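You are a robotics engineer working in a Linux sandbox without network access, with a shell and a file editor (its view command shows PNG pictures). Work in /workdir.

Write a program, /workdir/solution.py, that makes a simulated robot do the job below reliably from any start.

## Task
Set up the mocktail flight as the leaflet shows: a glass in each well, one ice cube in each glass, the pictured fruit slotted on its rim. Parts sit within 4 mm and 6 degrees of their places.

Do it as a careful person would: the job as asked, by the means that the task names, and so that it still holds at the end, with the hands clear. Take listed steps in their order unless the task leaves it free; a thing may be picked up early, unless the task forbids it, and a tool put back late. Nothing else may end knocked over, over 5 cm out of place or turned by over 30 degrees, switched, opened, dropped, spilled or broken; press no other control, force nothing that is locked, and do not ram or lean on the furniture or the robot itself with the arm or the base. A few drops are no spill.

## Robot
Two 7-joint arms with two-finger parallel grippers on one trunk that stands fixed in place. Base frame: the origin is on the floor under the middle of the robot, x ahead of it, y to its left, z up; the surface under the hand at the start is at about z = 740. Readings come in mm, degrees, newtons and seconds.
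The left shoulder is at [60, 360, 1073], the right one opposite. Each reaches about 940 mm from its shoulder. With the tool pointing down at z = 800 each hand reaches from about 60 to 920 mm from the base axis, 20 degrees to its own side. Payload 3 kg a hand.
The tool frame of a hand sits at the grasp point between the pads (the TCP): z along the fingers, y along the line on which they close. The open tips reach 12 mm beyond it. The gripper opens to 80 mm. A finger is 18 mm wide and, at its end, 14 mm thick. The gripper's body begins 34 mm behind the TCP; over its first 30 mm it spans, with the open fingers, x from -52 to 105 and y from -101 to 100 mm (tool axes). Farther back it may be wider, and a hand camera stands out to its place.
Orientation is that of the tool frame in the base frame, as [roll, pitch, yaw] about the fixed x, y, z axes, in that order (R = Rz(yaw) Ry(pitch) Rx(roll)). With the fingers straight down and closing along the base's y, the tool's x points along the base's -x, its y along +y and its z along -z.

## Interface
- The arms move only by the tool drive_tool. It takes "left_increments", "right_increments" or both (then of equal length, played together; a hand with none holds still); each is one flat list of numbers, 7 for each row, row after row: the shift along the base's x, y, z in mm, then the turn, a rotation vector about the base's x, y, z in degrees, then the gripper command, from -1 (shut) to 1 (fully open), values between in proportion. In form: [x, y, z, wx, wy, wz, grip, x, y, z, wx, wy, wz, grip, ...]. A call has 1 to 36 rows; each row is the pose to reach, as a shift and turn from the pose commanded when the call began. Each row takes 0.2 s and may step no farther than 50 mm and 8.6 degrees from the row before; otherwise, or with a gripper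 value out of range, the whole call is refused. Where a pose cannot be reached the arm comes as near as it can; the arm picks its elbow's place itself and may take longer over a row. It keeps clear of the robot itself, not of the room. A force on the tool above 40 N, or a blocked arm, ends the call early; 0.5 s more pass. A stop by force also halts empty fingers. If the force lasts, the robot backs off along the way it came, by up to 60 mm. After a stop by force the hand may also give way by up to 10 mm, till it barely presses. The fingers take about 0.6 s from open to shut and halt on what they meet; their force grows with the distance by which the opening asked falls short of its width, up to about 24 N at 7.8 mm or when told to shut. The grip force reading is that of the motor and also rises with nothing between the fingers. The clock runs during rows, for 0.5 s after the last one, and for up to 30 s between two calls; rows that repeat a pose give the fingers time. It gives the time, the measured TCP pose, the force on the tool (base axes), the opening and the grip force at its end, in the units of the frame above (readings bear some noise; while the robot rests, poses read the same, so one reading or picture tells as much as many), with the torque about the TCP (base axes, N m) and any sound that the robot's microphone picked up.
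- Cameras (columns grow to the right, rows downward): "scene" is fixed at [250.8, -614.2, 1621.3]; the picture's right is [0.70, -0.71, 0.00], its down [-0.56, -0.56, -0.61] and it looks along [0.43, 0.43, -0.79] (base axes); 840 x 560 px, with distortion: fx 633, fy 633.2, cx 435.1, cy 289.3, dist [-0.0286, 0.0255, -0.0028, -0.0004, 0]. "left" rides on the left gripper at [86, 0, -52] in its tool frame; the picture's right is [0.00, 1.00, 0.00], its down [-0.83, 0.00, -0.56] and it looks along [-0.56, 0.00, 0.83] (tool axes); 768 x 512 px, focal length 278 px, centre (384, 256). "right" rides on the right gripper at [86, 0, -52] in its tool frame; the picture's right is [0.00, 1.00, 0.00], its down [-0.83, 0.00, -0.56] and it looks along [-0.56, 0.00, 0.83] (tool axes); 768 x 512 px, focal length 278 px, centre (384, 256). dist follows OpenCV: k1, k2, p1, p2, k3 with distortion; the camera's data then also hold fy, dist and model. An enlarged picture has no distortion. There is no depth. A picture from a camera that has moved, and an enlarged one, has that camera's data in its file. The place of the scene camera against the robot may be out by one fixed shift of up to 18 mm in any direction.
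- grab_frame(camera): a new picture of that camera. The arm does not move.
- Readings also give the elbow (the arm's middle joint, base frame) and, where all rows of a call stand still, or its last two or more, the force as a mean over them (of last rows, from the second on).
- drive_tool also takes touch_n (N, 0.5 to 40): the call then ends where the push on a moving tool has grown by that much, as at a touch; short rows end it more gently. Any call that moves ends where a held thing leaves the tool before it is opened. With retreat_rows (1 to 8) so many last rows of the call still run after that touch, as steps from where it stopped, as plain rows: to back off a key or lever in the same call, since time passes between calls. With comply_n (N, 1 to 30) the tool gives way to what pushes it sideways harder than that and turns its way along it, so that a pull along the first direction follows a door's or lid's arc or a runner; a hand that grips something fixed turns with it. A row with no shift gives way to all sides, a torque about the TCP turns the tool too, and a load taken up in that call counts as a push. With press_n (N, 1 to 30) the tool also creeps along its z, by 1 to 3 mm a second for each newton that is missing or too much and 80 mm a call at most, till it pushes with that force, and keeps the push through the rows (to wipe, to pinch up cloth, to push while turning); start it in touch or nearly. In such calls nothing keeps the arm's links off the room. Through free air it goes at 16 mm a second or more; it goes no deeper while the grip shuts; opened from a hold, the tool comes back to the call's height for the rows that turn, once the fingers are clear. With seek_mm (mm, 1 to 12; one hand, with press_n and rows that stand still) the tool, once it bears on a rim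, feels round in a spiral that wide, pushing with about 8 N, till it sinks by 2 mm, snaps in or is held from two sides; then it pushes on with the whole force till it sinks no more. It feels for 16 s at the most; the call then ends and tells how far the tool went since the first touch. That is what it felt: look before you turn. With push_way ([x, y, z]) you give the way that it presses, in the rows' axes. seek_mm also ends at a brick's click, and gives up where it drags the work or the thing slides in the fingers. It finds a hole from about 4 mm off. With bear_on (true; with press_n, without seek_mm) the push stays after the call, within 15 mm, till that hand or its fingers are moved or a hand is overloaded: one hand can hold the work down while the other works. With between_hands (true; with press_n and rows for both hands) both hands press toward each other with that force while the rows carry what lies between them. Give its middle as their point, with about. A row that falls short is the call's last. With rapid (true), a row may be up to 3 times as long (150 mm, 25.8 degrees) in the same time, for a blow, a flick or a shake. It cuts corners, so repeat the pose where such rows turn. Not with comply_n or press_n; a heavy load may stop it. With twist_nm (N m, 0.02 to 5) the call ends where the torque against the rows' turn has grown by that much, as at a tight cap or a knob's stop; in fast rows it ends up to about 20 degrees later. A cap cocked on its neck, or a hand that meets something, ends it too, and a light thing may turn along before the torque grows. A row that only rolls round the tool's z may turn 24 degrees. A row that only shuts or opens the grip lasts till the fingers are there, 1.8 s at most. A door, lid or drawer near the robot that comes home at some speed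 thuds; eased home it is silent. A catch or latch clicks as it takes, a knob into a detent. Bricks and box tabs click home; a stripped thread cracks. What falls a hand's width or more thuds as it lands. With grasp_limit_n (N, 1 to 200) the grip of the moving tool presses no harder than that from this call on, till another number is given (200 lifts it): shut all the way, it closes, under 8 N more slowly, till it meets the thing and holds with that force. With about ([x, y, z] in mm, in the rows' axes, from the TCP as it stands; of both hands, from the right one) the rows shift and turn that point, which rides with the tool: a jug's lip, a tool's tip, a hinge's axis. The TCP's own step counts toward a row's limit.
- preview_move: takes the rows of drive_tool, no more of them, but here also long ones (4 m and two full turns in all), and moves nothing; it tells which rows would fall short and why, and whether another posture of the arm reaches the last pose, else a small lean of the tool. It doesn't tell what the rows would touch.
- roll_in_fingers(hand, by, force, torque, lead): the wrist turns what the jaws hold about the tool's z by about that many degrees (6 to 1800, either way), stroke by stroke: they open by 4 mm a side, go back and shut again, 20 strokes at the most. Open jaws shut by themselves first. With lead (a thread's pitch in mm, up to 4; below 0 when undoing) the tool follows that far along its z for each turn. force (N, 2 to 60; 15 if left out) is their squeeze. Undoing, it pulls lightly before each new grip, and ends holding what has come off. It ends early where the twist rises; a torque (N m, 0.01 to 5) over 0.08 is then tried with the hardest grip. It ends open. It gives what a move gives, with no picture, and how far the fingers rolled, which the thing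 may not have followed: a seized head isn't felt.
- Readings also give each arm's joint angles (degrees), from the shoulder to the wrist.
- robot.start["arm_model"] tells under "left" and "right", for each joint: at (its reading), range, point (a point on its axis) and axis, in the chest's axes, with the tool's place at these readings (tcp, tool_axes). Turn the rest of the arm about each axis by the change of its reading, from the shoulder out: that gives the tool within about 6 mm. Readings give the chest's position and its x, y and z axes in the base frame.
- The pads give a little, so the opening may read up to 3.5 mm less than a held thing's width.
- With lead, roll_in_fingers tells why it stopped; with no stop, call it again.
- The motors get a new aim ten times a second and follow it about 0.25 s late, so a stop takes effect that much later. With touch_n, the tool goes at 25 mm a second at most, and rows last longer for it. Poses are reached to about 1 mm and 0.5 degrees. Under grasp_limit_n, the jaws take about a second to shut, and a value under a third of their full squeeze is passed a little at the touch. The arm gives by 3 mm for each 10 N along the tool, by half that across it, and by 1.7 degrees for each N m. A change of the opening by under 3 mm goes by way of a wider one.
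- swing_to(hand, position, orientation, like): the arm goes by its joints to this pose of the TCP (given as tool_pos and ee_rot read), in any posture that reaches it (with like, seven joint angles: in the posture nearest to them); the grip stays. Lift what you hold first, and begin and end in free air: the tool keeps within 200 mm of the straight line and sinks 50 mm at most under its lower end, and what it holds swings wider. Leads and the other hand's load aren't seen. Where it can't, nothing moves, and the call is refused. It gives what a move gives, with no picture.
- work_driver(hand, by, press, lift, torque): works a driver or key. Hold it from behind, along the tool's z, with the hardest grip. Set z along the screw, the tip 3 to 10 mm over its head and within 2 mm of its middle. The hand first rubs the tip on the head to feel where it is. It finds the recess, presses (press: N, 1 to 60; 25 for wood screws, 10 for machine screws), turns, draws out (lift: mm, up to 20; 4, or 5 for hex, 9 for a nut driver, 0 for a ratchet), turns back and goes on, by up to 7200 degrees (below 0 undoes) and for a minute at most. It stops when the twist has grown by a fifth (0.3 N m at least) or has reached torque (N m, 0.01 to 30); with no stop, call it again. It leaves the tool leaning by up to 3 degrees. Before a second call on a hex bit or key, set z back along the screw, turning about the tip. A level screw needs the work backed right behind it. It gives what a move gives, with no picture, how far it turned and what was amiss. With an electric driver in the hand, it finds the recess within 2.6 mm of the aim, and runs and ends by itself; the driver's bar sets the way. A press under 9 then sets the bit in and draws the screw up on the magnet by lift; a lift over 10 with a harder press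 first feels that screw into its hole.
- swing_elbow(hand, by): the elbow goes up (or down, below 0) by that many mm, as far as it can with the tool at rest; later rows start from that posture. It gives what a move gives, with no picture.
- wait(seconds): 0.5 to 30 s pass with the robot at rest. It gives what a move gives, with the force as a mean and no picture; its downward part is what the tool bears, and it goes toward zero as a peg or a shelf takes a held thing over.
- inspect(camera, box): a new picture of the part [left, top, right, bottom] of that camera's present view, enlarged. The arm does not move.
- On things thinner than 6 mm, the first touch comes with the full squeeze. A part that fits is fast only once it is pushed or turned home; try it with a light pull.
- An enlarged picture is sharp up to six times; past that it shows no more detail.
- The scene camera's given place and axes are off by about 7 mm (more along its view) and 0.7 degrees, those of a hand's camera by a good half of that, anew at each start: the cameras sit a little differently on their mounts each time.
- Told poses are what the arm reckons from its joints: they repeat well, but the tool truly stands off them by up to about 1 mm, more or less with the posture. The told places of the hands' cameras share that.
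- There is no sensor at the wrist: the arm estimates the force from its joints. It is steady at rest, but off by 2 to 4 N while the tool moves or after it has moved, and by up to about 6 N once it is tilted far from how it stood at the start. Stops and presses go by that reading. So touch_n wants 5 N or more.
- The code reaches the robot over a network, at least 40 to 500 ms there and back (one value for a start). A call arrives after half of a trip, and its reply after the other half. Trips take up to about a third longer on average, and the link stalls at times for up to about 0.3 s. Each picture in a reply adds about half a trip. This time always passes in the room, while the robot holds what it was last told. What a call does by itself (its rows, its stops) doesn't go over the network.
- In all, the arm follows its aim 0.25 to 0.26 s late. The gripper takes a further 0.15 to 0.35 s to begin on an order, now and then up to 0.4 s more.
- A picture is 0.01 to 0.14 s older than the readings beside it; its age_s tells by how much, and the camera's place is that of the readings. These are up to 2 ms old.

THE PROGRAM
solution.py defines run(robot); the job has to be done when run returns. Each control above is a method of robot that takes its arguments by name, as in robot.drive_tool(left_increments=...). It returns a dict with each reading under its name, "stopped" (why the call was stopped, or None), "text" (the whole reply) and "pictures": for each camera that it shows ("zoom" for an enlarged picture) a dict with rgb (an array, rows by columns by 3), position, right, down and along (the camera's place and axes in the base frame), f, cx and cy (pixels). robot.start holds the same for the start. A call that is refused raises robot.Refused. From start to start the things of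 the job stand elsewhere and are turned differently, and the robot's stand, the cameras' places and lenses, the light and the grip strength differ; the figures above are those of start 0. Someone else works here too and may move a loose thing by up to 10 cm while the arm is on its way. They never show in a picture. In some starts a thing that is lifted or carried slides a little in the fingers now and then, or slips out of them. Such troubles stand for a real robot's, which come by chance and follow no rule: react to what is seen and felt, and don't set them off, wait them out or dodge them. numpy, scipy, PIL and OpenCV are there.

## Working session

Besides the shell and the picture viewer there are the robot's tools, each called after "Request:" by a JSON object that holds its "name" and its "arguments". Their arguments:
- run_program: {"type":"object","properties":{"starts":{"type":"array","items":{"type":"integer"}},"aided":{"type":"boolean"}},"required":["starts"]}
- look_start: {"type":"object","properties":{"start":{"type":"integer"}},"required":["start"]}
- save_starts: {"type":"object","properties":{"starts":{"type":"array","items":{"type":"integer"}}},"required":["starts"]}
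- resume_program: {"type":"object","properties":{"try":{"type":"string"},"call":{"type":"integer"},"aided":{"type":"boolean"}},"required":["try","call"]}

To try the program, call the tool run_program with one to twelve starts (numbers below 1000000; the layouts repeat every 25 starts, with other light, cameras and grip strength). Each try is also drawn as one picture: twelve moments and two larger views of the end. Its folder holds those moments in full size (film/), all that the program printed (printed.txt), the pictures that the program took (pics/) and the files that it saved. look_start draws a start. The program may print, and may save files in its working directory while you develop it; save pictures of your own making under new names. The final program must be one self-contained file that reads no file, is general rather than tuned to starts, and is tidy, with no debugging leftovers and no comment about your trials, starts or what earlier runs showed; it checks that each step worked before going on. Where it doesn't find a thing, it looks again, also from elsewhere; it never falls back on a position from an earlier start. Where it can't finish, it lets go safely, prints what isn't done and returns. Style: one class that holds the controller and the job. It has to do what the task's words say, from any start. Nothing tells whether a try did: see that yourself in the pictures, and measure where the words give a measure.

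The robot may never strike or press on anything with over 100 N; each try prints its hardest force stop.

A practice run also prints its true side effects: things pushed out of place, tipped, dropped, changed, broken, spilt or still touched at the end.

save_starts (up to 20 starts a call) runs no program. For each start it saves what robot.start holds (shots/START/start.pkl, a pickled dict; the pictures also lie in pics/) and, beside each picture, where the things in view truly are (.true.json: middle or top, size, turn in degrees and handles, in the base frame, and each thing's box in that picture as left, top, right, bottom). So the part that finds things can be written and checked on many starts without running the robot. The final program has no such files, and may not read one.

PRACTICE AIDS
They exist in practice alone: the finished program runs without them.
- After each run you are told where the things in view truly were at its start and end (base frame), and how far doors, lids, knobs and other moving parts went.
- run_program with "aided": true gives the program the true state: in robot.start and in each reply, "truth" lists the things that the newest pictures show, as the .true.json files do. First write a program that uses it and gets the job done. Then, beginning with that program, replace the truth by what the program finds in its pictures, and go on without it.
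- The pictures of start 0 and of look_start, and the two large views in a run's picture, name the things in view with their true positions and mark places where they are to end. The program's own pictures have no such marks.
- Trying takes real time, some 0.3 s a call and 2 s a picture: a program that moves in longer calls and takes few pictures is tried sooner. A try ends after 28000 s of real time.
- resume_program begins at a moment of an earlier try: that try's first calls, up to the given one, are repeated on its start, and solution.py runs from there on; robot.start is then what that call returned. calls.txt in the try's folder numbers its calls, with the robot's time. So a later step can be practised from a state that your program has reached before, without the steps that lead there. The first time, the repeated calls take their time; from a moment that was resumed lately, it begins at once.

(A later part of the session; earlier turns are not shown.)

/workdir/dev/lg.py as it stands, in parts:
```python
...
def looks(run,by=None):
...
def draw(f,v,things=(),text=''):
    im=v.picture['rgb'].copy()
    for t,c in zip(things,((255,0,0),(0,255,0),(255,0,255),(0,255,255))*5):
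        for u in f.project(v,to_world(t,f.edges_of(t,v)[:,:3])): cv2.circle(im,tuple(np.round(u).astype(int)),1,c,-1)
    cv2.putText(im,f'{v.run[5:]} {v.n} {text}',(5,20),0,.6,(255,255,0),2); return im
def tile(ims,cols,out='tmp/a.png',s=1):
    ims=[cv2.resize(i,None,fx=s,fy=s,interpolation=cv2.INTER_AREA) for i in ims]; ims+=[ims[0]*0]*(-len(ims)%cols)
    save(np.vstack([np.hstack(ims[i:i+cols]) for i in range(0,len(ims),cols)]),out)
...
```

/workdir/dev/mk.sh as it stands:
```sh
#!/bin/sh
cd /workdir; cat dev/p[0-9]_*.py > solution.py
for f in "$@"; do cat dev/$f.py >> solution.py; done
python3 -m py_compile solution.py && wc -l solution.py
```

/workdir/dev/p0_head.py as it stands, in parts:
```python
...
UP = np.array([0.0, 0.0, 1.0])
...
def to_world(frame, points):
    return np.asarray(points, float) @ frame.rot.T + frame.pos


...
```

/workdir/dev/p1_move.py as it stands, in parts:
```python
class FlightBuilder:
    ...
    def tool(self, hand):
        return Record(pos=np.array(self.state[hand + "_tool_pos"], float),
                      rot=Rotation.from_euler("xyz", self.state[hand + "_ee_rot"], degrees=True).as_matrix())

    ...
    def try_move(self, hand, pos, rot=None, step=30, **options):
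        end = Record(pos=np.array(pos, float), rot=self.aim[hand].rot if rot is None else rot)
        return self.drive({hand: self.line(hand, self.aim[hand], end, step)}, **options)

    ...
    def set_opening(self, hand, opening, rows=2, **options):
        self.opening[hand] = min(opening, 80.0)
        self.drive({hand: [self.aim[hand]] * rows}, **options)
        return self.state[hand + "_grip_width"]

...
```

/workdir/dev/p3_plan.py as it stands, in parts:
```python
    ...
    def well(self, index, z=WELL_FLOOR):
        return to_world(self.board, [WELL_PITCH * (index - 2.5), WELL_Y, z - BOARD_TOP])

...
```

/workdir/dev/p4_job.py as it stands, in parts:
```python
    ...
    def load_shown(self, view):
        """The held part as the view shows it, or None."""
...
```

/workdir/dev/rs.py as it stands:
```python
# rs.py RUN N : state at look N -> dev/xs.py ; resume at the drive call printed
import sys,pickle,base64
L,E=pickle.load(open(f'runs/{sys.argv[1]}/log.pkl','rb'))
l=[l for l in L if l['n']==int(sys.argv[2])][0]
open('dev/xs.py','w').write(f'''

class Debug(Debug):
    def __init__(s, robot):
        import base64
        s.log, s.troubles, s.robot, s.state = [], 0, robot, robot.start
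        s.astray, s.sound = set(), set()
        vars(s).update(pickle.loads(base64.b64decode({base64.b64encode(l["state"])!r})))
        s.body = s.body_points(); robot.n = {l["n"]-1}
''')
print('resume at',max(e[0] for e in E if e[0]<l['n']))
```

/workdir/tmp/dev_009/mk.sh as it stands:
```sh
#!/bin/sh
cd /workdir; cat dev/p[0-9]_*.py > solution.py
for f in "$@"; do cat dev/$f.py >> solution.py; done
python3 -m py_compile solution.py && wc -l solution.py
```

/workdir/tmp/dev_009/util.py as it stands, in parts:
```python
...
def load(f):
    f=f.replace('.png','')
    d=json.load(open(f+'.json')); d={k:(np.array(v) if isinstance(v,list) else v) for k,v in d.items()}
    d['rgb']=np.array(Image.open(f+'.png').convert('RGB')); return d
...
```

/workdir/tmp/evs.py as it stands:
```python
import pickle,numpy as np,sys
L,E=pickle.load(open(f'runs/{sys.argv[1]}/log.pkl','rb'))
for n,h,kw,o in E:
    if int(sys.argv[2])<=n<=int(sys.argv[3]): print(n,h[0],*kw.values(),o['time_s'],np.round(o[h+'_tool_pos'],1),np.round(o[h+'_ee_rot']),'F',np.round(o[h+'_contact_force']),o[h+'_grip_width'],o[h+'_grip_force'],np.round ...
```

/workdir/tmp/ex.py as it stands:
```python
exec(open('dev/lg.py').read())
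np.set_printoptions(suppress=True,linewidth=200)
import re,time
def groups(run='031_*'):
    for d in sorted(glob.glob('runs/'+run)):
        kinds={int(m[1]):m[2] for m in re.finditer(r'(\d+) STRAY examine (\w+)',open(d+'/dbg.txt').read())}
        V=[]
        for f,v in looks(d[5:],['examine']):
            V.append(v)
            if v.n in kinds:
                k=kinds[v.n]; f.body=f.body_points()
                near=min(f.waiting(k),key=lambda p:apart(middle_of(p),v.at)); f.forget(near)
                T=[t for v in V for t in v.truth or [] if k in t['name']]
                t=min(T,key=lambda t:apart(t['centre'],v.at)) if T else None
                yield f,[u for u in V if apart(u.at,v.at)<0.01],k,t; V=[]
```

```bash
cd /workdir && python3 - <<'EOF'
import pickle,numpy as np,glob
for d in sorted(glob.glob('runs/03[36]_*')):
    L,E=pickle.load(open(d+'/log.pkl','rb'))
    s=[]
    for n,h,kw,o in E:
        q=o[h+'_joint angles']
        if abs(q[4])>75 and 'touch_n' not in kw: s.append(f"{n}{h[0]}{'G' if kw.get('grasp_limit_n',200)<100 else ''}:{q[4]:.0f},{q[5]:.0f}")
    print(d[5:],len(s),' '.join(s[:14]))
EOF
grep -c SWING runs/03[36]_*/dbg.txt | tr '\n' ' '
```

```text
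033_start150 1 206lG:-78,5
033_start151 9 353l:-76,28 355l:-82,26 357l:-82,25 358l:-83,25 360lG:-86,24 361l:-84,26 509l:-78,49 511lG:-81,46 512l:-78,48
033_start152 12 216l:-78,15 218l:-78,15 219l:-79,15 221lG:-80,14 222l:-77,15 223l:-76,16 226l:-75,15 375l:-76,26 377lG:-78,25 448r:-103,-6 450rG:-119,-0 451r:-105,-5
033_start153 7 540l:-80,30 542l:-80,30 543l:-85,30 545lG:-87,29 546l:-84,29 559r:-78,-18 561r:-78,-18
033_start154 0 
033_start155 7 545l:-75,18 547l:-75,18 548l:-78,18 550lG:-81,17 551l:-82,13 552l:-82,13 553l:-77,14
033_start156 5 253r:-75,-0 254r:-77,-1 255r:-77,-1 256r:-82,-1 257r:-80,-0
033_start157 28 286l:-85,14 288l:-94,13 290l:-94,13 291l:-95,13 293lG:-100,13 294l:-94,13 390l:-86,22 392l:-86,22 393l:-91,22 395lG:-94,21 396l:-88,22 427l:-104,29 429l:-104,29 430l:-112,30
033_start158 0 
033_start159 11 398l:-76,42 400l:-76,42 401l:-78,40 403lG:-81,39 404l:-78,41 439l:-79,42 441lG:-83,40 442l:-80,41 459lG:-77,41 470l:-77,24 528l:-77,25
033_start160 33 345l:-90,10 347l:-104,10 349l:-104,10 350l:-108,11 352lG:-112,12 353l:-104,10 491l:-76,34 493l:-76,34 494l:-79,32 496lG:-81,32 497l:-77,33 546l:-76,36 548l:-76,36 549l:-82,35
033_start161 3 450lG:-76,25 451l:-78,20 452l:-78,20
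036_start162 1 492r:-104,6
036_start163 0 
036_start164 0 
036_start165 10 289l:-79,8 291l:-79,8 292l:-81,7 294lG:-84,7 295l:-79,8 448l:-88,31 450l:-88,31 451l:-94,31 453lG:-98,31 454l:-94,31
036_start166 40 182l:-115,4 205l:-116,-33 207l:-116,-33 208l:-118,-31 210lG:-116,-28 211l:-119,-32 212l:-163,-33 213l:-163,-33 216l:-163,-33 217l:-163,-33 218l:-162,-33 219l:-162,-33 222l:-162,-33 223l:-162,-33
036_start167 0 
036_start168 0 
036_start169 19 424l:-105,22 426l:-114,24 428l:-114,24 429l:-116,25 431lG:-118,26 432l:-114,25 630lG:-76,26 692l:-91,37 694l:-91,37 695l:-97,34 697lG:-100,33 698l:-97,35 699l:-78,36 701l:-78,35
036_start170 0 
036_start171 1 516r:-76,16
036_start172 0 
036_start173 0 
runs/033_start150/dbg.txt:0 runs/033_start151/dbg.txt:0 runs/033_start152/dbg.txt:0 runs/033_start153/dbg.txt:0 runs/033_start154/dbg.txt:0 runs/033_start155/dbg.txt:0 runs/033_start156/dbg.txt:0 runs/033_start157/dbg.txt:0 runs/033_start158/dbg.txt:0 runs/033_start159/dbg.txt:0 runs/033_start160/dbg.txt:0 runs/033_start161/dbg.txt:0 runs/036_start162/dbg.txt:0 runs/036_start163/dbg.txt:0 runs/036_start164/dbg.txt:0 runs/036_start165/dbg.txt:0 runs/036_start166/dbg.txt:9 runs/036_start167/dbg.txt:0 runs/036_start168/dbg.txt:0 runs/036_start169/dbg.txt:0 runs/036_start170/dbg.txt:0 runs/036_start171/dbg.txt:0 runs/036_start172/dbg.txt:0 runs/036_start173/dbg.txt:0 
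```

```bash
cd /workdir && python3 - <<'EOF'
import pickle,numpy as np,glob
for d in sorted(glob.glob('runs/03[36]_*')):
    L,E=pickle.load(open(d+'/log.pkl','rb'))
    s=[]; last={}
    for n,h,kw,o in E:
        q=o[h+'_joint angles']
        if kw.get('grasp_limit_n')==200 and h in last and abs(last[h][2])>45: s.append(f"{n}{h[0]}:{last[h][2]:.0f}")
        last[h]=q
    m=min(E,key=lambda e:e[3][e[1]+'_joint angles'][5])
    print(d[5:],len(s),' '.join(s[:10]),'| min j6',m[0],np.round(m[3][m[1]+'_joint angles'])[[2,4,5]])
EOF
for s in 162 171; do grep -v "check_board" runs/036_start$s/dbg.txt | grep -A14 "PICK_UP kiwi" | head -15 | cut -c1-170; done
```

```text
033_start150 3 267r:-50 269r:-49 289r:-46 | min j6 254 [ -9.   9. -25.]
033_start151 3 117l:-50 506l:50 580l:54 | min j6 547 [ -1.   2. -21.]
033_start152 1 266r:-48 | min j6 121 [-54. -42. -19.]
033_start153 0  | min j6 564 [-55. -48. -28.]
033_start154 0  | min j6 431 [-35. -16. -19.]
033_start155 1 432r:-48 | min j6 561 [-31. -34. -21.]
033_start156 0  | min j6 132 [ 10.  -4. -11.]
033_start157 2 461l:46 519l:54 | min j6 273 [-22.  16. -22.]
033_start158 14 611l:-46 646l:-46 654l:-51 656l:-52 664l:-45 688l:-50 696l:-47 698l:-48 702l:-50 715l:-46 | min j6 322 [-20. -38. -25.]
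033_start159 3 289r:-49 436l:46 528l:47 | min j6 495 [-19.  15. -22.]
033_start160 12 266r:-46 313r:-54 344r:-47 385l:48 386r:-57 396r:-46 403l:48 405l:59 419r:-46 546l:46 | min j6 570 [-27.   0. -22.]
033_start161 4 318r:-50 530l:50 563l:48 603l:47 | min j6 496 [-29. -34. -25.]
036_start162 1 494r:-67 | min j6 438 [-25.  -5. -23.]
036_start163 0  | min j6 404 [-47. -32. -24.]
036_start164 1 407r:-48 | min j6 637 [-11.  -9. -21.]
036_start165 0  | min j6 273 [  3.   6. -20.]
036_start166 2 184l:122 205l:-62 | min j6 217 [  -3. -163.  -33.]
036_start167 0  | min j6 315 [ -4.  -3. -23.]
036_start168 0  | min j6 371 [-50. -39. -27.]
036_start169 4 485r:-49 527l:47 529l:54 730l:52 | min j6 503 [  3.   8. -14.]
036_start170 0  | min j6 564 [ -4.   8. -23.]
036_start171 0  | min j6 344 [-35. -34. -22.]
036_start172 3 269r:-55 291r:-57 344r:-63 | min j6 233 [  7. -13. -22.]
036_start173 0  | min j6 478 [-15.   8. -22.]
451 t918 PICK_UP kiwi [ 616. -277.  788.] right h2 t29 rise5 c0.9
  453 spot kiwi q0.96 s1.00 [ 616.  -277.5  787.7] y2.7 l0.0 moved[ 0.2 -0.6 -0.3]
  w39.5 q[  18.   33.   -9.  138.   -1.  -19. -170.]
  !458 right [616.1, -277.7, 829.1] w23.1 stopped in row 5 (right hand): the held thing left the tool; the commanded pose is now the measured one []
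** kiwi for well 4: the kiwi slipped out of the fingers
484 SURVEY board[849. -20.] y-86 q0.81 glass0 cube0 fruit3 placed15 rack1 tray1 leaf1
  487 place_shown glass q0.91 s1.00 [871.4 -61.5 828.5] y3.9 l0.0 moved[0.3 1.3 0.6]
495 STRAY examine kiwi 4 q0.75 [ 621.4 -276.6  784.2] lean1 foot129 nz-0.01
495 t1029 PICK_UP kiwi [ 621. -277.  787.] right h2 t29 rise5 c2.0
  497 spot kiwi q0.97 s1.00 [ 621.3 -276.6  786.7] y2.2 l0.0 moved[-0.1  0.  -0.4]
  w38.6 q[  11.   33.    3.  136.   20.  -19. -190.]
  504 load_shown kiwi q1.00 s0.76 [873.5 -86.2 864.8] y3.6 l0.2 moved[ 0.5  0.2 -2.3]
  504 load_shown kiwi q1.00 s0.76 [873.3 -86.2 864.6] y3.6 l0.3 moved[ 0.3  0.2 -2.6]
  504 place_shown glass q0.95 s0.51 [871.8 -61.3 828.2] y3.9 l0.0 moved[ 0.5  1.8 -0.2]
  509 let go at [872.8 -84.7 844. ] F[0.3, 1.3, 0.9] stop False w38.7 q[  33.   67.  -22.   60.   18.   29. -169.]
474 t881 PICK_UP kiwi [579. -93. 788.] left h-8 t29 rise5 c0.0
  476 spot kiwi q0.99 s1.00 [579.3 -92.6 787.5] y-8.1 l0.0 moved[-0.2 -0.1 -0.5]
  w38.4 q[ 32.  44.   8. 103. -69.  20. -88.]
  !481 left [579.2, -92.2, 826.4] w31.5 stopped in row 5 (left hand): the held thing left the tool; the commanded pose is now the measured one []
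** kiwi for well 4: the kiwi slipped out of the fingers
508 SURVEY board[865. 123.] y91 q0.80 glass0 cube0 fruit2 placed16 rack1 tray1 leaf1
  510 place_shown glass q1.00 s1.00 [844.8 167.6 829.1] y1.1 l0.0 moved[-0.3  0.8  1.3]
519 STRAY examine kiwi 4 q0.79 [579.4 -93.1 784.6] lean0 foot121 nz0.00
519 t989 PICK_UP kiwi [579. -93. 788.] left h-8 t29 rise5 c0.0
  522 spot kiwi q0.96 s1.00 [579.5 -93.  788. ] y172.2 l0.0 moved[0.1 0.1 0.4]
  w43.7 q[ 37.  43.   2. 103. -63.  18. -91.]
  529 load_shown kiwi q0.98 s0.73 [844.9 190.2 868.1] y1.1 l0.5 moved[ 0.6 -0.   0.3]
  529 load_shown kiwi q0.98 s0.73 [844.9 190.2 867.9] y1.1 l0.3 moved[0.5 0.1 0.2]
  529 place_shown glass q1.00 s0.50 [845.7 167.3 829. ] y0.9 l0.0 moved[0.3 0.6 0.7]
  534 let go at [844.9 190.5 845.4] F[-0.8, 0.2, -0.5] stop False w43.5 q[  -1.   54.   15.   80.  -44.   23. -136.]
```

```bash
cd /workdir && cat > tmp/q.py <<'EOF'
exec(open('tmp/ex.py').read())
ims=[draw(f,v,[],f'{v.width}') for r,n in (('036_start162',504),('036_start171',529),('035_start161',595),('036_start162',460)) for f,v in looks(r,[n])]
tile(ims,2,s=0.9)
EOF
OMP_NUM_THREADS=1 python3 tmp/q.py;  python3 tmp/evs.py 036_start162 455 459;  python3 tmp/evs.py 036_start171 478 482; for k in lime kiwi; do cat runs/036_*/dbg.txt | grep -A3 "PICK_UP $k" | grep "^  w" | cut -c4-8 | tr '\n' ' '; echo; done
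```

```text
455 r 927.4 [ 616.2 -277.3  826.7] [180. -29.   2.] F [1. 1. 0.] 55.6 0.1  
456 r 9 929.6 [ 615.8 -277.1  792.9] [180. -29.   2.] F [ 1. -0.  0.] 55.6 0.1  
457 r 1 933.6 [ 615.7 -277.1  793. ] [180. -29.   2.] F [1. 0. 0.] 39.5 7.8  
458 r 936.4 [ 616.1 -277.7  829.1] [180. -29.   3.] F [-0.  3. -0.] 23.1 0.1  and): the held thing left the tool; the comma
459 r 938.9 [ 616.1 -277.7  829.1] [180. -29.   3.] F [-0.  4. -0.] 0.0 2.5  
478 l 889.0 [579.1 -92.9 826.7] [-180.  -29.   -8.] F [ 0.  1. -1.] 56.1 0.0  
479 l 9 891.1 [579.6 -92.4 792.2] [-180.  -29.   -8.] F [-1. -0.  0.] 56.1 0.1  
480 l 1 895.4 [579.3 -92.5 792.4] [180. -29.  -8.] F [-1. -0. -0.] 38.4 2.1  
481 l 897.3 [579.2 -92.2 826.4] [180. -29.  -8.] F [-2.  2. -1.] 31.5 0.0  nd): the held thing left the tool; the comman
482 l 899.6 [579.3 -92.2 825.8] [180. -29.  -8.] F [ 0.  2. -1.] 0.0 8.4  
44.7  44.2  44.5  44.2  44.5  44.5  44.6  44.6  44.7  44.5  44.5  
39.5  38.6  43.8  41.0  43.0  43.2  40.8  37.2  39.6  41.3  38.4  43.7  38.1  43.0  
```

View /workdir/tmp/a.png

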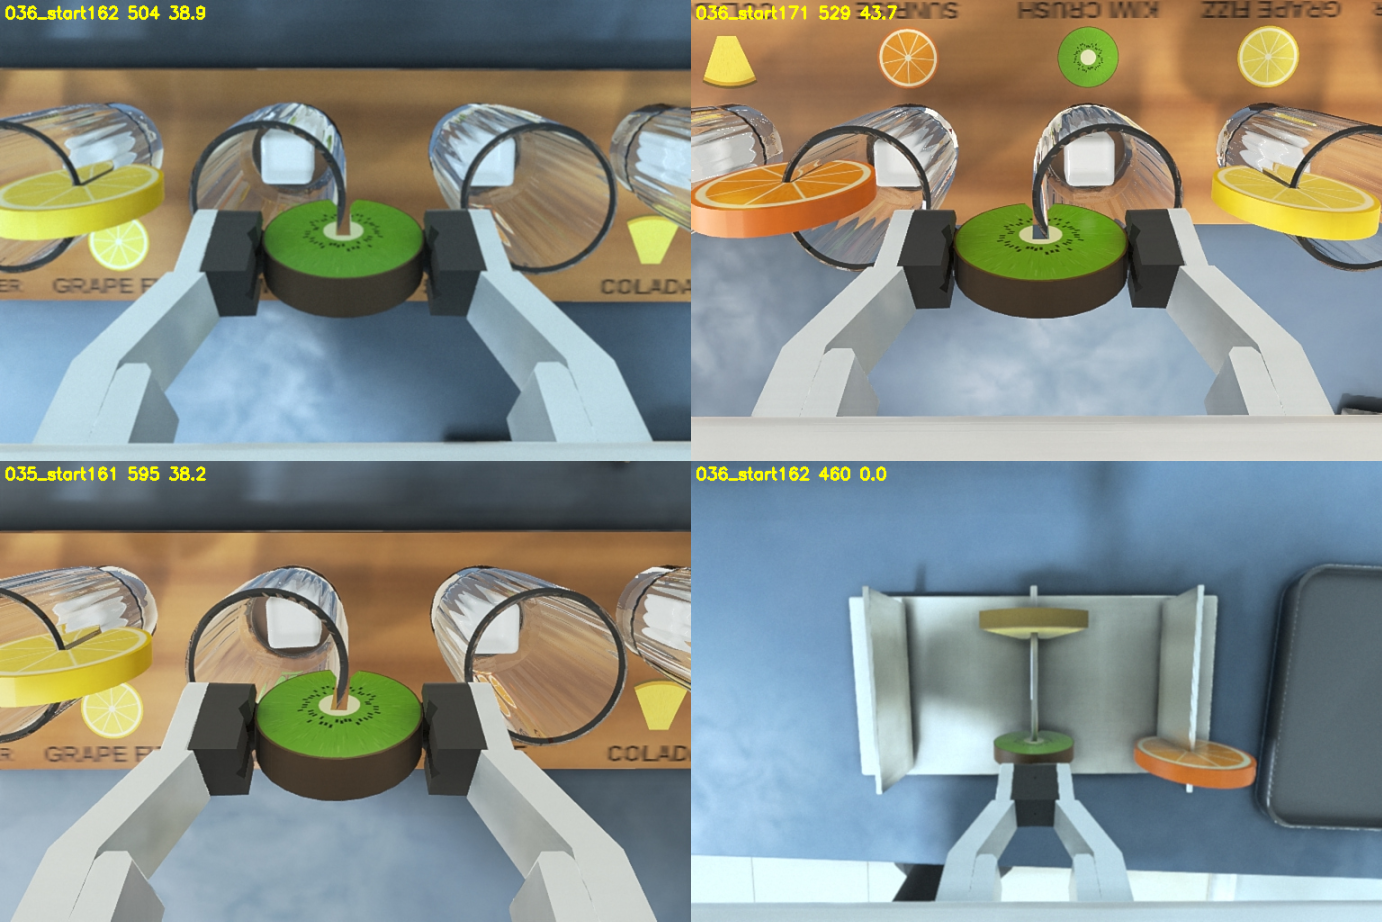

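```bash
cd /workdir && python3 dev/rs.py 036_start171 476; cat > dev/x4.py <<'EOF'


class Debug(Debug):
    def build(s):
        h = "left"; s.aim[h] = s.tool(h); p = s.aim[h].pos.copy(); rot = s.aim[h].rot; s.span[h] = 44
        R = lambda: f"{s.state[h + '_grip_width']:.1f}/{s.state[h + '_grip_force']:.0f}" + "S" * bool(s.state["stopped"])
        out = {}
        for mode in "BD" * 14 + "A" * 8:
            t = []
            if mode == "B": s.set_opening(h, 42.5, rows=5, grasp_limit_n=1); t.append(R())
            if mode == "D": s.set_opening(h, 43.3, rows=5, grasp_limit_n=1); t.append(R())
            s.set_opening(h, 0, rows=7, grasp_limit_n=1); t.append(R())
            s.try_move(h, p + 14 * UP, rot, step=8); t.append(R())
            s.set_opening(h, 0, rows=20); 
            s.try_move(h, p, rot, step=8); t.append(R())
            s.set_opening(h, 56, rows=4, grasp_limit_n=200)
            s.try_move(h, p, rot, step=8)
            out.setdefault(mode, []).append(">".join(t))
        for k, v in out.items(): print(k, " | ".join(v))
EOF
sh dev/mk.sh dbg xs x4
```

```text
resume at 475
2175 solution.py
```

Request:
{"name": "resume_program", "arguments": {"try": "036_start171", "call": 479}}

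```text
start 171: the program ran to its end; ended at 1425 s after 244 calls; force stops 0; side effects: none; picture: runs/038_start171/film.png
truly, at the start (base frame, mm): flight board middle [866.0, 85.0, 750.0], turned 91.0 degrees; tasting glass middle [656.0, 122.0, 777.0], turned 144.0 degrees; small ice cube middle [615.0, -355.0, 754.0], turned -102.0 degrees; lime wheel middle [663.0, -18.0, 785.0], turned -98.0 degrees; tasting glass middle [630.0, 374.0, 777.0], turned -167.0 degrees; small ice cube middle [720.0, -295.0, 754.0], turned 90.0 degrees; watermelon wedge middle [592.0, -8.0, 782.0], turned -98.0 degrees; tasting glass middle [612.0, 232.0, 777.0], turned -106.0 degrees; small ice cube middle [710.0, -527.0, 750.0], turned 19.0 degrees; lemon wheel middle [639.0, -187.0, 785.0], turned -98.0 degrees; tasting glass middle [734.0, 7.0, 777.0], turned 3.0 degrees; small ice cube middle [526.0, -272.0, 750.0], turned 129.0 degrees; kiwi slice middle [580.0, -92.0, 785.0], turned -98.0 degrees; tasting glass middle [734.0, 534.0, 777.0], turned -83.0 degrees; small ice cube middle [793.0, -420.0, 750.0], turned 39.0 degrees; orange wheel middle [568.0, -177.0, 785.0], turned -98.0 degrees
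truly, at the end (base frame, mm): flight board middle [866.0, 85.0, 750.0], turned 91.0 degrees; tasting glass middle [849.0, -98.0, 789.0], turned 127.0 degrees; lime wheel middle [848.0, -74.0, 824.0], turned -89.0 degrees; tasting glass middle [845.0, 79.0, 789.0], turned 169.0 degrees; watermelon wedge middle [848.0, 13.0, 821.0], turned -89.0 degrees; tasting glass middle [848.0, -11.0, 789.0], turned -88.0 degrees; tasting glass middle [845.0, 167.0, 789.0], turned 15.0 degrees; kiwi slice middle [580.0, -93.0, 785.0], turned -98.0 degrees; tasting glass middle [843.0, 254.0, 789.0], turned -89.0 degrees; tasting glass middle [842.0, 343.0, 789.0], turned -160.0 degrees; small ice cube middle [843.0, 254.0, 773.0], turned 91.0 degrees; pineapple wedge middle [651.0, -102.0, 782.0], turned -98.0 degrees; garnish holder middle [615.0, -97.0, 764.0], turned -98.0 degrees; ice plate middle [662.0, -333.0, 746.0], turned 3.0 degrees
B 42.0/2S>42.2/0S>37.4/6>39.3/3 | 42.4/0>43.0/1>42.8/1>39.9/3 | 41.8/0>39.7/7>37.6/6>39.7/2 | 42.2/0S>43.3/2>43.3/2>43.0/1 | 42.0/0S>42.8/2>42.8/2>42.8/1 | 43.7/2>43.7/1>43.7/1>43.7/1 | 42.6/2>42.6/2>42.6/2>42.6/1 | 42.4/0S>38.4/2>39.3/3>39.5/2 | 42.2/2S>42.2/1>42.2/1>42.2/0 | 43.3/5>35.9/8>37.8/2>38.6/3 | 43.9/0>43.9/1>43.9/1>43.9/0 | 42.8/1>43.5/2>43.5/2>43.5/2 | 43.9/1>43.9/1>43.9/1>43.9/1 | 42.6/0>43.5/2>43.3/1>43.3/2
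D 44.1/0>37.0/6>37.4/3>39.1/2 | 43.7/2>43.7/2>43.7/2>43.5/1 | 42.8/1>38.0/6>37.6/1>39.3/2 | 43.9/1>43.9/0>43.9/1>42.2/6S | 43.7/2>43.7/2>43.0/1>43.3/1 | 44.1/0>43.7/1>43.7/1>43.7/1 | 43.7/1>43.7/2>43.7/2>43.7/1 | 43.0/2>42.6/1>42.6/1>42.8/2 | 43.9/0>42.4/1>42.8/2>43.0/2 | 43.9/0>43.7/2>43.7/2>43.7/2 | 43.9/1>43.9/1>43.9/1>43.7/1 | 43.9/0>39.5/0>39.1/2>39.9/2 | 43.7/2>43.5/2>43.7/1>43.5/1 | 43.7/1>43.7/2>43.0/1>43.0/1
A 42.0/1>42.4/2>42.2/1 | 42.0/2>42.0/2>42.0/2 | 41.4/2>41.6/2>41.8/3 | 37.8/4>37.4/6>39.7/2 | 43.5/2>43.7/2>43.3/2 | 42.4/2>42.4/2>42.4/2 | 42.4/1>42.6/2>42.4/1 | 43.5/2>43.5/2>43.5/2
```

```bash
cd /workdir; for s in 164 169; do grep -B22 "does not go down" runs/036_start$s/dbg.txt | head -23| grep -v load_shown | uniq | cut -c1-170; done
```

```text
  113 check_board board q0.75 s0.16 [ 833.1 -105.5  761.1] y-89.8 l0.0 moved[ 0.7 -0.3  0.7]
  118 let go at [ 852.7 -237.2  824.1] F[0.9, 0.0, 2.1] stop False w51.8 q[  12.   55.   -5.   80.  -27.   22. -128.]
  122 check_board board q0.83 s0.36 [ 833.  -105.2  760.6] y-89.9 l0.0 moved[-0.1  0.3 -0.4]
  122 check_board board q0.84 s0.36 [ 833.  -105.2  760.6] y-89.9 l0.0 moved[-0. -0. -0.]
  122 SITS glass 4 d[-0.6  0.3 -0.3] a-0.0 q0.97
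124 t281 PICK_UP glass [682.  79. 815.] right h6 t29 rise-4 c0.0
  126 spot glass q1.00 s1.00 [683.6  79.6 816. ] y-0.4 l0.0 moved[1.2 0.9 1. ]
  w51.5 q[  35.   50.   -1.   89.  -41.   20. -115.]
  134 check_board board q0.74 s0.21 [ 833.1 -105.1  761.3] y-89.8 l0.0 moved[0.1 0.1 0.7]
  142 check_board board q0.70 s0.18 [ 833.4 -105.5  761.1] y-89.8 l0.0 moved[ 0.4 -0.4 -0.2]
  142 check_board board q0.77 s0.18 [ 833.5 -105.7  761.3] y-89.8 l0.0 moved[ 0.5 -0.6 -0. ]
  150 check_board board q0.80 s0.18 [ 833.5 -105.5  761.5] y-89.8 l0.0 moved[0.  0.  0.4]
** glass for well 4: it does not go down into its place
  118 check_board board q0.89 s0.21 [854.4  68.8 759.7] y-91.1 l0.0 moved[ 0.3 -0.4  0.1]
  118 check_board board q0.91 s0.21 [854.5  68.7 759.7] y-91.1 l0.0 moved[ 0.3 -0.5  0.1]
  123 let go at [871.5 -63.7 822.7] F[0.8, 0.0, 1.8] stop False w51.5 q[  28.   68.  -13.   62.  -14.   17. -141.]
  127 check_board board q0.87 s0.36 [854.5  68.7 759.9] y-91.0 l0.0 moved[ 0.1 -0.1  0.1]
  127 check_board board q0.87 s0.36 [854.5  68.7 759.9] y-91.0 l0.0 moved[ 0.  0. -0.]
  127 SITS glass 4 d[ 0.1 -0.  -0.5] a-0.0 q0.99
130 t318 PICK_UP glass [765. 256. 815.] left h-18 t38 rise-4 c0.3
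  132 spot glass q0.96 s1.00 [766.3 256.4 815.7] y-0.4 l0.0 moved[0.9 0.3 0.7]
  w51.1 q[  -5.   46.   12.  110.   -5.  -13. -192.]
  140 check_board board q0.79 s0.31 [854.2  68.7 760.2] y-91.0 l0.0 moved[-0.3 -0.1  0.4]
  148 check_board board q0.86 s0.37 [854.4  68.8 760.3] y-91.1 l0.0 moved[0.2 0.1 0.1]
  156 check_board board q0.80 s0.36 [854.5  68.7 760.1] y-91.1 l0.0 moved[ 0.1 -0.1 -0.2]
** glass for well 4: it does not go down into its place
```

```bash
cd /workdir && grep "^  1[345][0-9] load_shown" runs/036_start164/dbg.txt runs/036_start169/dbg.txt | cut -c20-150; python3 tmp/evs.py 036_start164 133 156 | cut -c1-110;  python3 tmp/evs.py 036_start169 139 162 | cut -c1-110; cat > tmp/q.py <<'EOF'
exec(open('tmp/ex.py').read())
ims=[]
for r,n in (('036_start164',[134,142]),('036_start169',[140,148])):
  for f,v in looks(r,n):
    g=f.load_shown(v); print(f.well(3),g.pos,to_world(g,-75*UP),g.quality); ims.append(draw(f,v,[g],f'{v.width}'))
tile(ims,2,s=0.9)
EOF
OMP_NUM_THREADS=1 python3 tmp/q.py
```

```text
bg.txt:  134 load_shown glass q1.00 s0.75 [ 851.8 -149.1  848. ] y-12.2 l2.8 moved[-0.2  0.1 -1.1]
bg.txt:  142 load_shown glass q1.00 s0.75 [ 852.7 -149.8  850.1] y-11.9 l0.3 moved[-0.   0.1 -0.2]
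bg.txt:  142 load_shown glass q1.00 s0.75 [ 852.8 -149.8  850.4] y-12.0 l0.4 moved[0.1 0.  0.1]
bg.txt:  150 load_shown glass q1.00 s0.76 [ 853.3 -150.2  849.9] y-11.9 l0.8 moved[-0.   0.  -0.2]
bg.txt:  150 load_shown glass q1.00 s0.75 [ 853.4 -150.3  850.4] y-11.9 l0.1 moved[ 0.1 -0.   0.2]
bg.txt:  140 load_shown glass q0.83 s0.75 [873.1  22.9 847.2] y-24.0 l6.3 moved[ 0.4 -0.9 -0.9]
bg.txt:  148 load_shown glass q0.94 s0.80 [872.   26.4 844.9] y-24.1 l4.3 moved[-0.   1.3 -3.7]
bg.txt:  156 load_shown glass q1.00 s0.80 [871.7  24.7 847.8] y-24.0 l2.6 moved[-0.1 -0.1 -0.5]
bg.txt:  156 load_shown glass q0.95 s0.80 [871.9  24.7 848.4] y-24.0 l0.2 moved[ 0.  -0.   0.1]
133 r 297.1 [ 852.  -149.2  845.2] [180. -28. -12.] F [ 1.  0. -0.] 51.5 14.3  
135 r 298.1 [ 852.7 -148.5  842.3] [179. -31. -12.] F [ 2.  0. -1.] 51.5 13.5  
136 r 299.3 [ 852.7 -149.1  839.9] [179. -31. -12.] F [ 1.  0. -0.] 51.5 13.8  
137 r 300.2 [ 852.8 -149.   837.8] [179. -31. -12.] F [ 2. -1. -1.] 51.5 13.8  
138 r 301.2 [ 853.  -149.6  836.5] [180. -31. -12.] F [ 1. -0.  0.] 51.5 13.4  
139 r 6 302.7 [ 852.3 -149.3  830.8] [180. -31. -12.] F [ 2.  0. -0.] 51.5 13.0  and): the force on the tool c
140 r 304.9 [ 852.5 -149.3  830.9] [180. -31. -12.] F [ 1. -0. -0.] 51.5 13.8  
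141 r 306.0 [ 853.1 -150.   847.5] [179. -32. -12.] F [ 0.  0. -1.] 51.5 13.9  
143 r 307.2 [ 853.3 -149.7  841.7] [179. -32. -12.] F [ 2. -1. -0.] 51.5 13.0  
144 r 308.4 [ 852.8 -149.1  839.5] [179. -32. -12.] F [ 1. -0.  0.] 51.5 14.0  
145 r 309.3 [ 852.5 -149.5  837.7] [179. -32. -12.] F [ 2. -0.  0.] 51.5 13.7  
146 r 310.3 [ 852.5 -149.9  836.1] [179. -31. -11.] F [-0. -1. -0.] 51.5 14.0  
147 r 6 311.9 [ 852.2 -149.   829.9] [179. -31. -11.] F [1. 0. 0.] 51.5 13.4  and): the force on the tool chan
148 r 314.1 [ 851.9 -149.4  830. ] [179. -31. -11.] F [-0.  1. -1.] 51.5 14.1  
149 r 315.4 [ 853.6 -150.4  847.3] [179. -31. -12.] F [ 1. -0.  0.] 51.5 13.7  
151 r 316.6 [ 852.8 -149.5  841.5] [180. -32. -12.] F [ 1.  0. -0.] 51.5 13.5  
152 r 317.8 [ 852.8 -150.   839.8] [179. -32. -12.] F [ 1. -1. -2.] 51.5 13.7  
153 r 318.7 [ 851.5 -150.1  837.8] [179. -31. -11.] F [ 1. -1.  0.] 51.5 14.0  
154 r 319.7 [ 852.6 -149.3  836.6] [179. -31. -12.] F [ 1. -1. -2.] 51.5 13.6  
155 r 6 321.3 [ 852.6 -148.9  829.6] [179. -31. -11.] F [ 1. -1. -1.] 51.5 13.4  and): the force on the tool c
156 r 323.5 [ 852.8 -148.8  830.9] [179. -31. -12.] F [ 0. -1. -0.] 51.5 13.4  
139 l 336.0 [872.2  24.  844.5] [-180.  -38.  -24.] F [-0. -0.  1.] 50.8 12.6  
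141 l 337.4 [871.2  26.1 840.1] [-173.  -36.  -28.] F [ 0. -2.  1.] 50.8 12.6  
142 l 338.5 [872.2  25.9 839.7] [-173.  -36.  -28.] F [-1. -1.  1.] 50.8 11.6  
143 l 339.6 [871.4  24.9 837.5] [-172.  -36.  -29.] F [ 1. -2.  0.] 50.8 12.6  
144 l 340.6 [871.7  25.4 837.5] [-172.  -36.  -29.] F [ 1. -2.  3.] 50.8 12.4  
145 l 6 342.0 [871.8  25.2 837.4] [-172.  -36.  -29.] F [ 1. -2.  2.] 50.8 12.2  nd): the force on the tool ch
146 l 344.2 [871.   26.2 837.3] [-172.  -36.  -28.] F [ 1. -2.  1.] 50.8 12.5  
147 l 345.4 [871.2  26.5 846. ] [-173.  -36.  -28.] F [ 1. -2. -0.] 50.8 12.8  
149 l 346.6 [871.7  25.1 844.4] [-178.  -38.  -25.] F [ 1. -1.  0.] 50.8 12.6  
150 l 347.9 [871.9  25.1 842.3] [-178.  -38.  -25.] F [ 0. -2.  2.] 50.8 12.3  
151 l 348.9 [872.2  25.2 840.7] [-177.  -38.  -26.] F [ 1. -0.  1.] 50.8 12.6  
152 l 350.0 [871.8  24.3 839.4] [-177.  -38.  -26.] F [ 0. -1.  0.] 50.8 12.0  
153 l 6 351.5 [872.3  24.  837.2] [-177.  -38.  -26.] F [1. 1. 1.] 50.8 11.9  nd): the force on the tool chang
154 l 353.8 [871.6  24.6 837.3] [-177.  -38.  -26.] F [ 0. -1.  1.] 50.8 12.5  
155 l 354.9 [871.   24.9 849.4] [-177.  -38.  -26.] F [-0. -1.  0.] 50.8 12.6  
157 l 356.4 [871.7  24.3 844.4] [-177.  -38.  -26.] F [ 1. -1.  0.] 50.8 12.1  
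158 l 357.6 [871.9  24.5 842.4] [-177.  -38.  -26.] F [ 1. -0.  2.] 50.8 11.9  
159 l 358.7 [872.1  24.5 840.6] [-177.  -38.  -26.] F [ 1. -1. -1.] 50.8 11.9  
160 l 359.8 [871.7  24.2 838.6] [-178.  -38.  -25.] F [-0. -1.  0.] 50.8 12.9  
161 l 6 361.2 [872.   24.2 836.9] [-178.  -38.  -25.] F [ 1. -0.  1.] 50.8 12.1  nd): the force on the tool ch
162 l 363.5 [872.   24.2 836.9] [-178.  -38.  -25.] F [ 0. -0.  2.] 50.8 12.6  
[ 852.1 -149.2  752.6] [ 851.7 -149.1  847.9] [ 848.1 -148.3  773. ] 1.0
[ 852.2 -149.   753.3] [ 852.8 -149.8  850.4] [ 853.2 -150.   775.4] 1.0
[872.8  24.4 751.8] [873.1  22.9 847.4] [872.3  14.1 772.9] 0.7833333333333333
[872.4  24.3 752.2] [872.   26.4 844.9] [871.7  32.1 770.1] 0.9375
```

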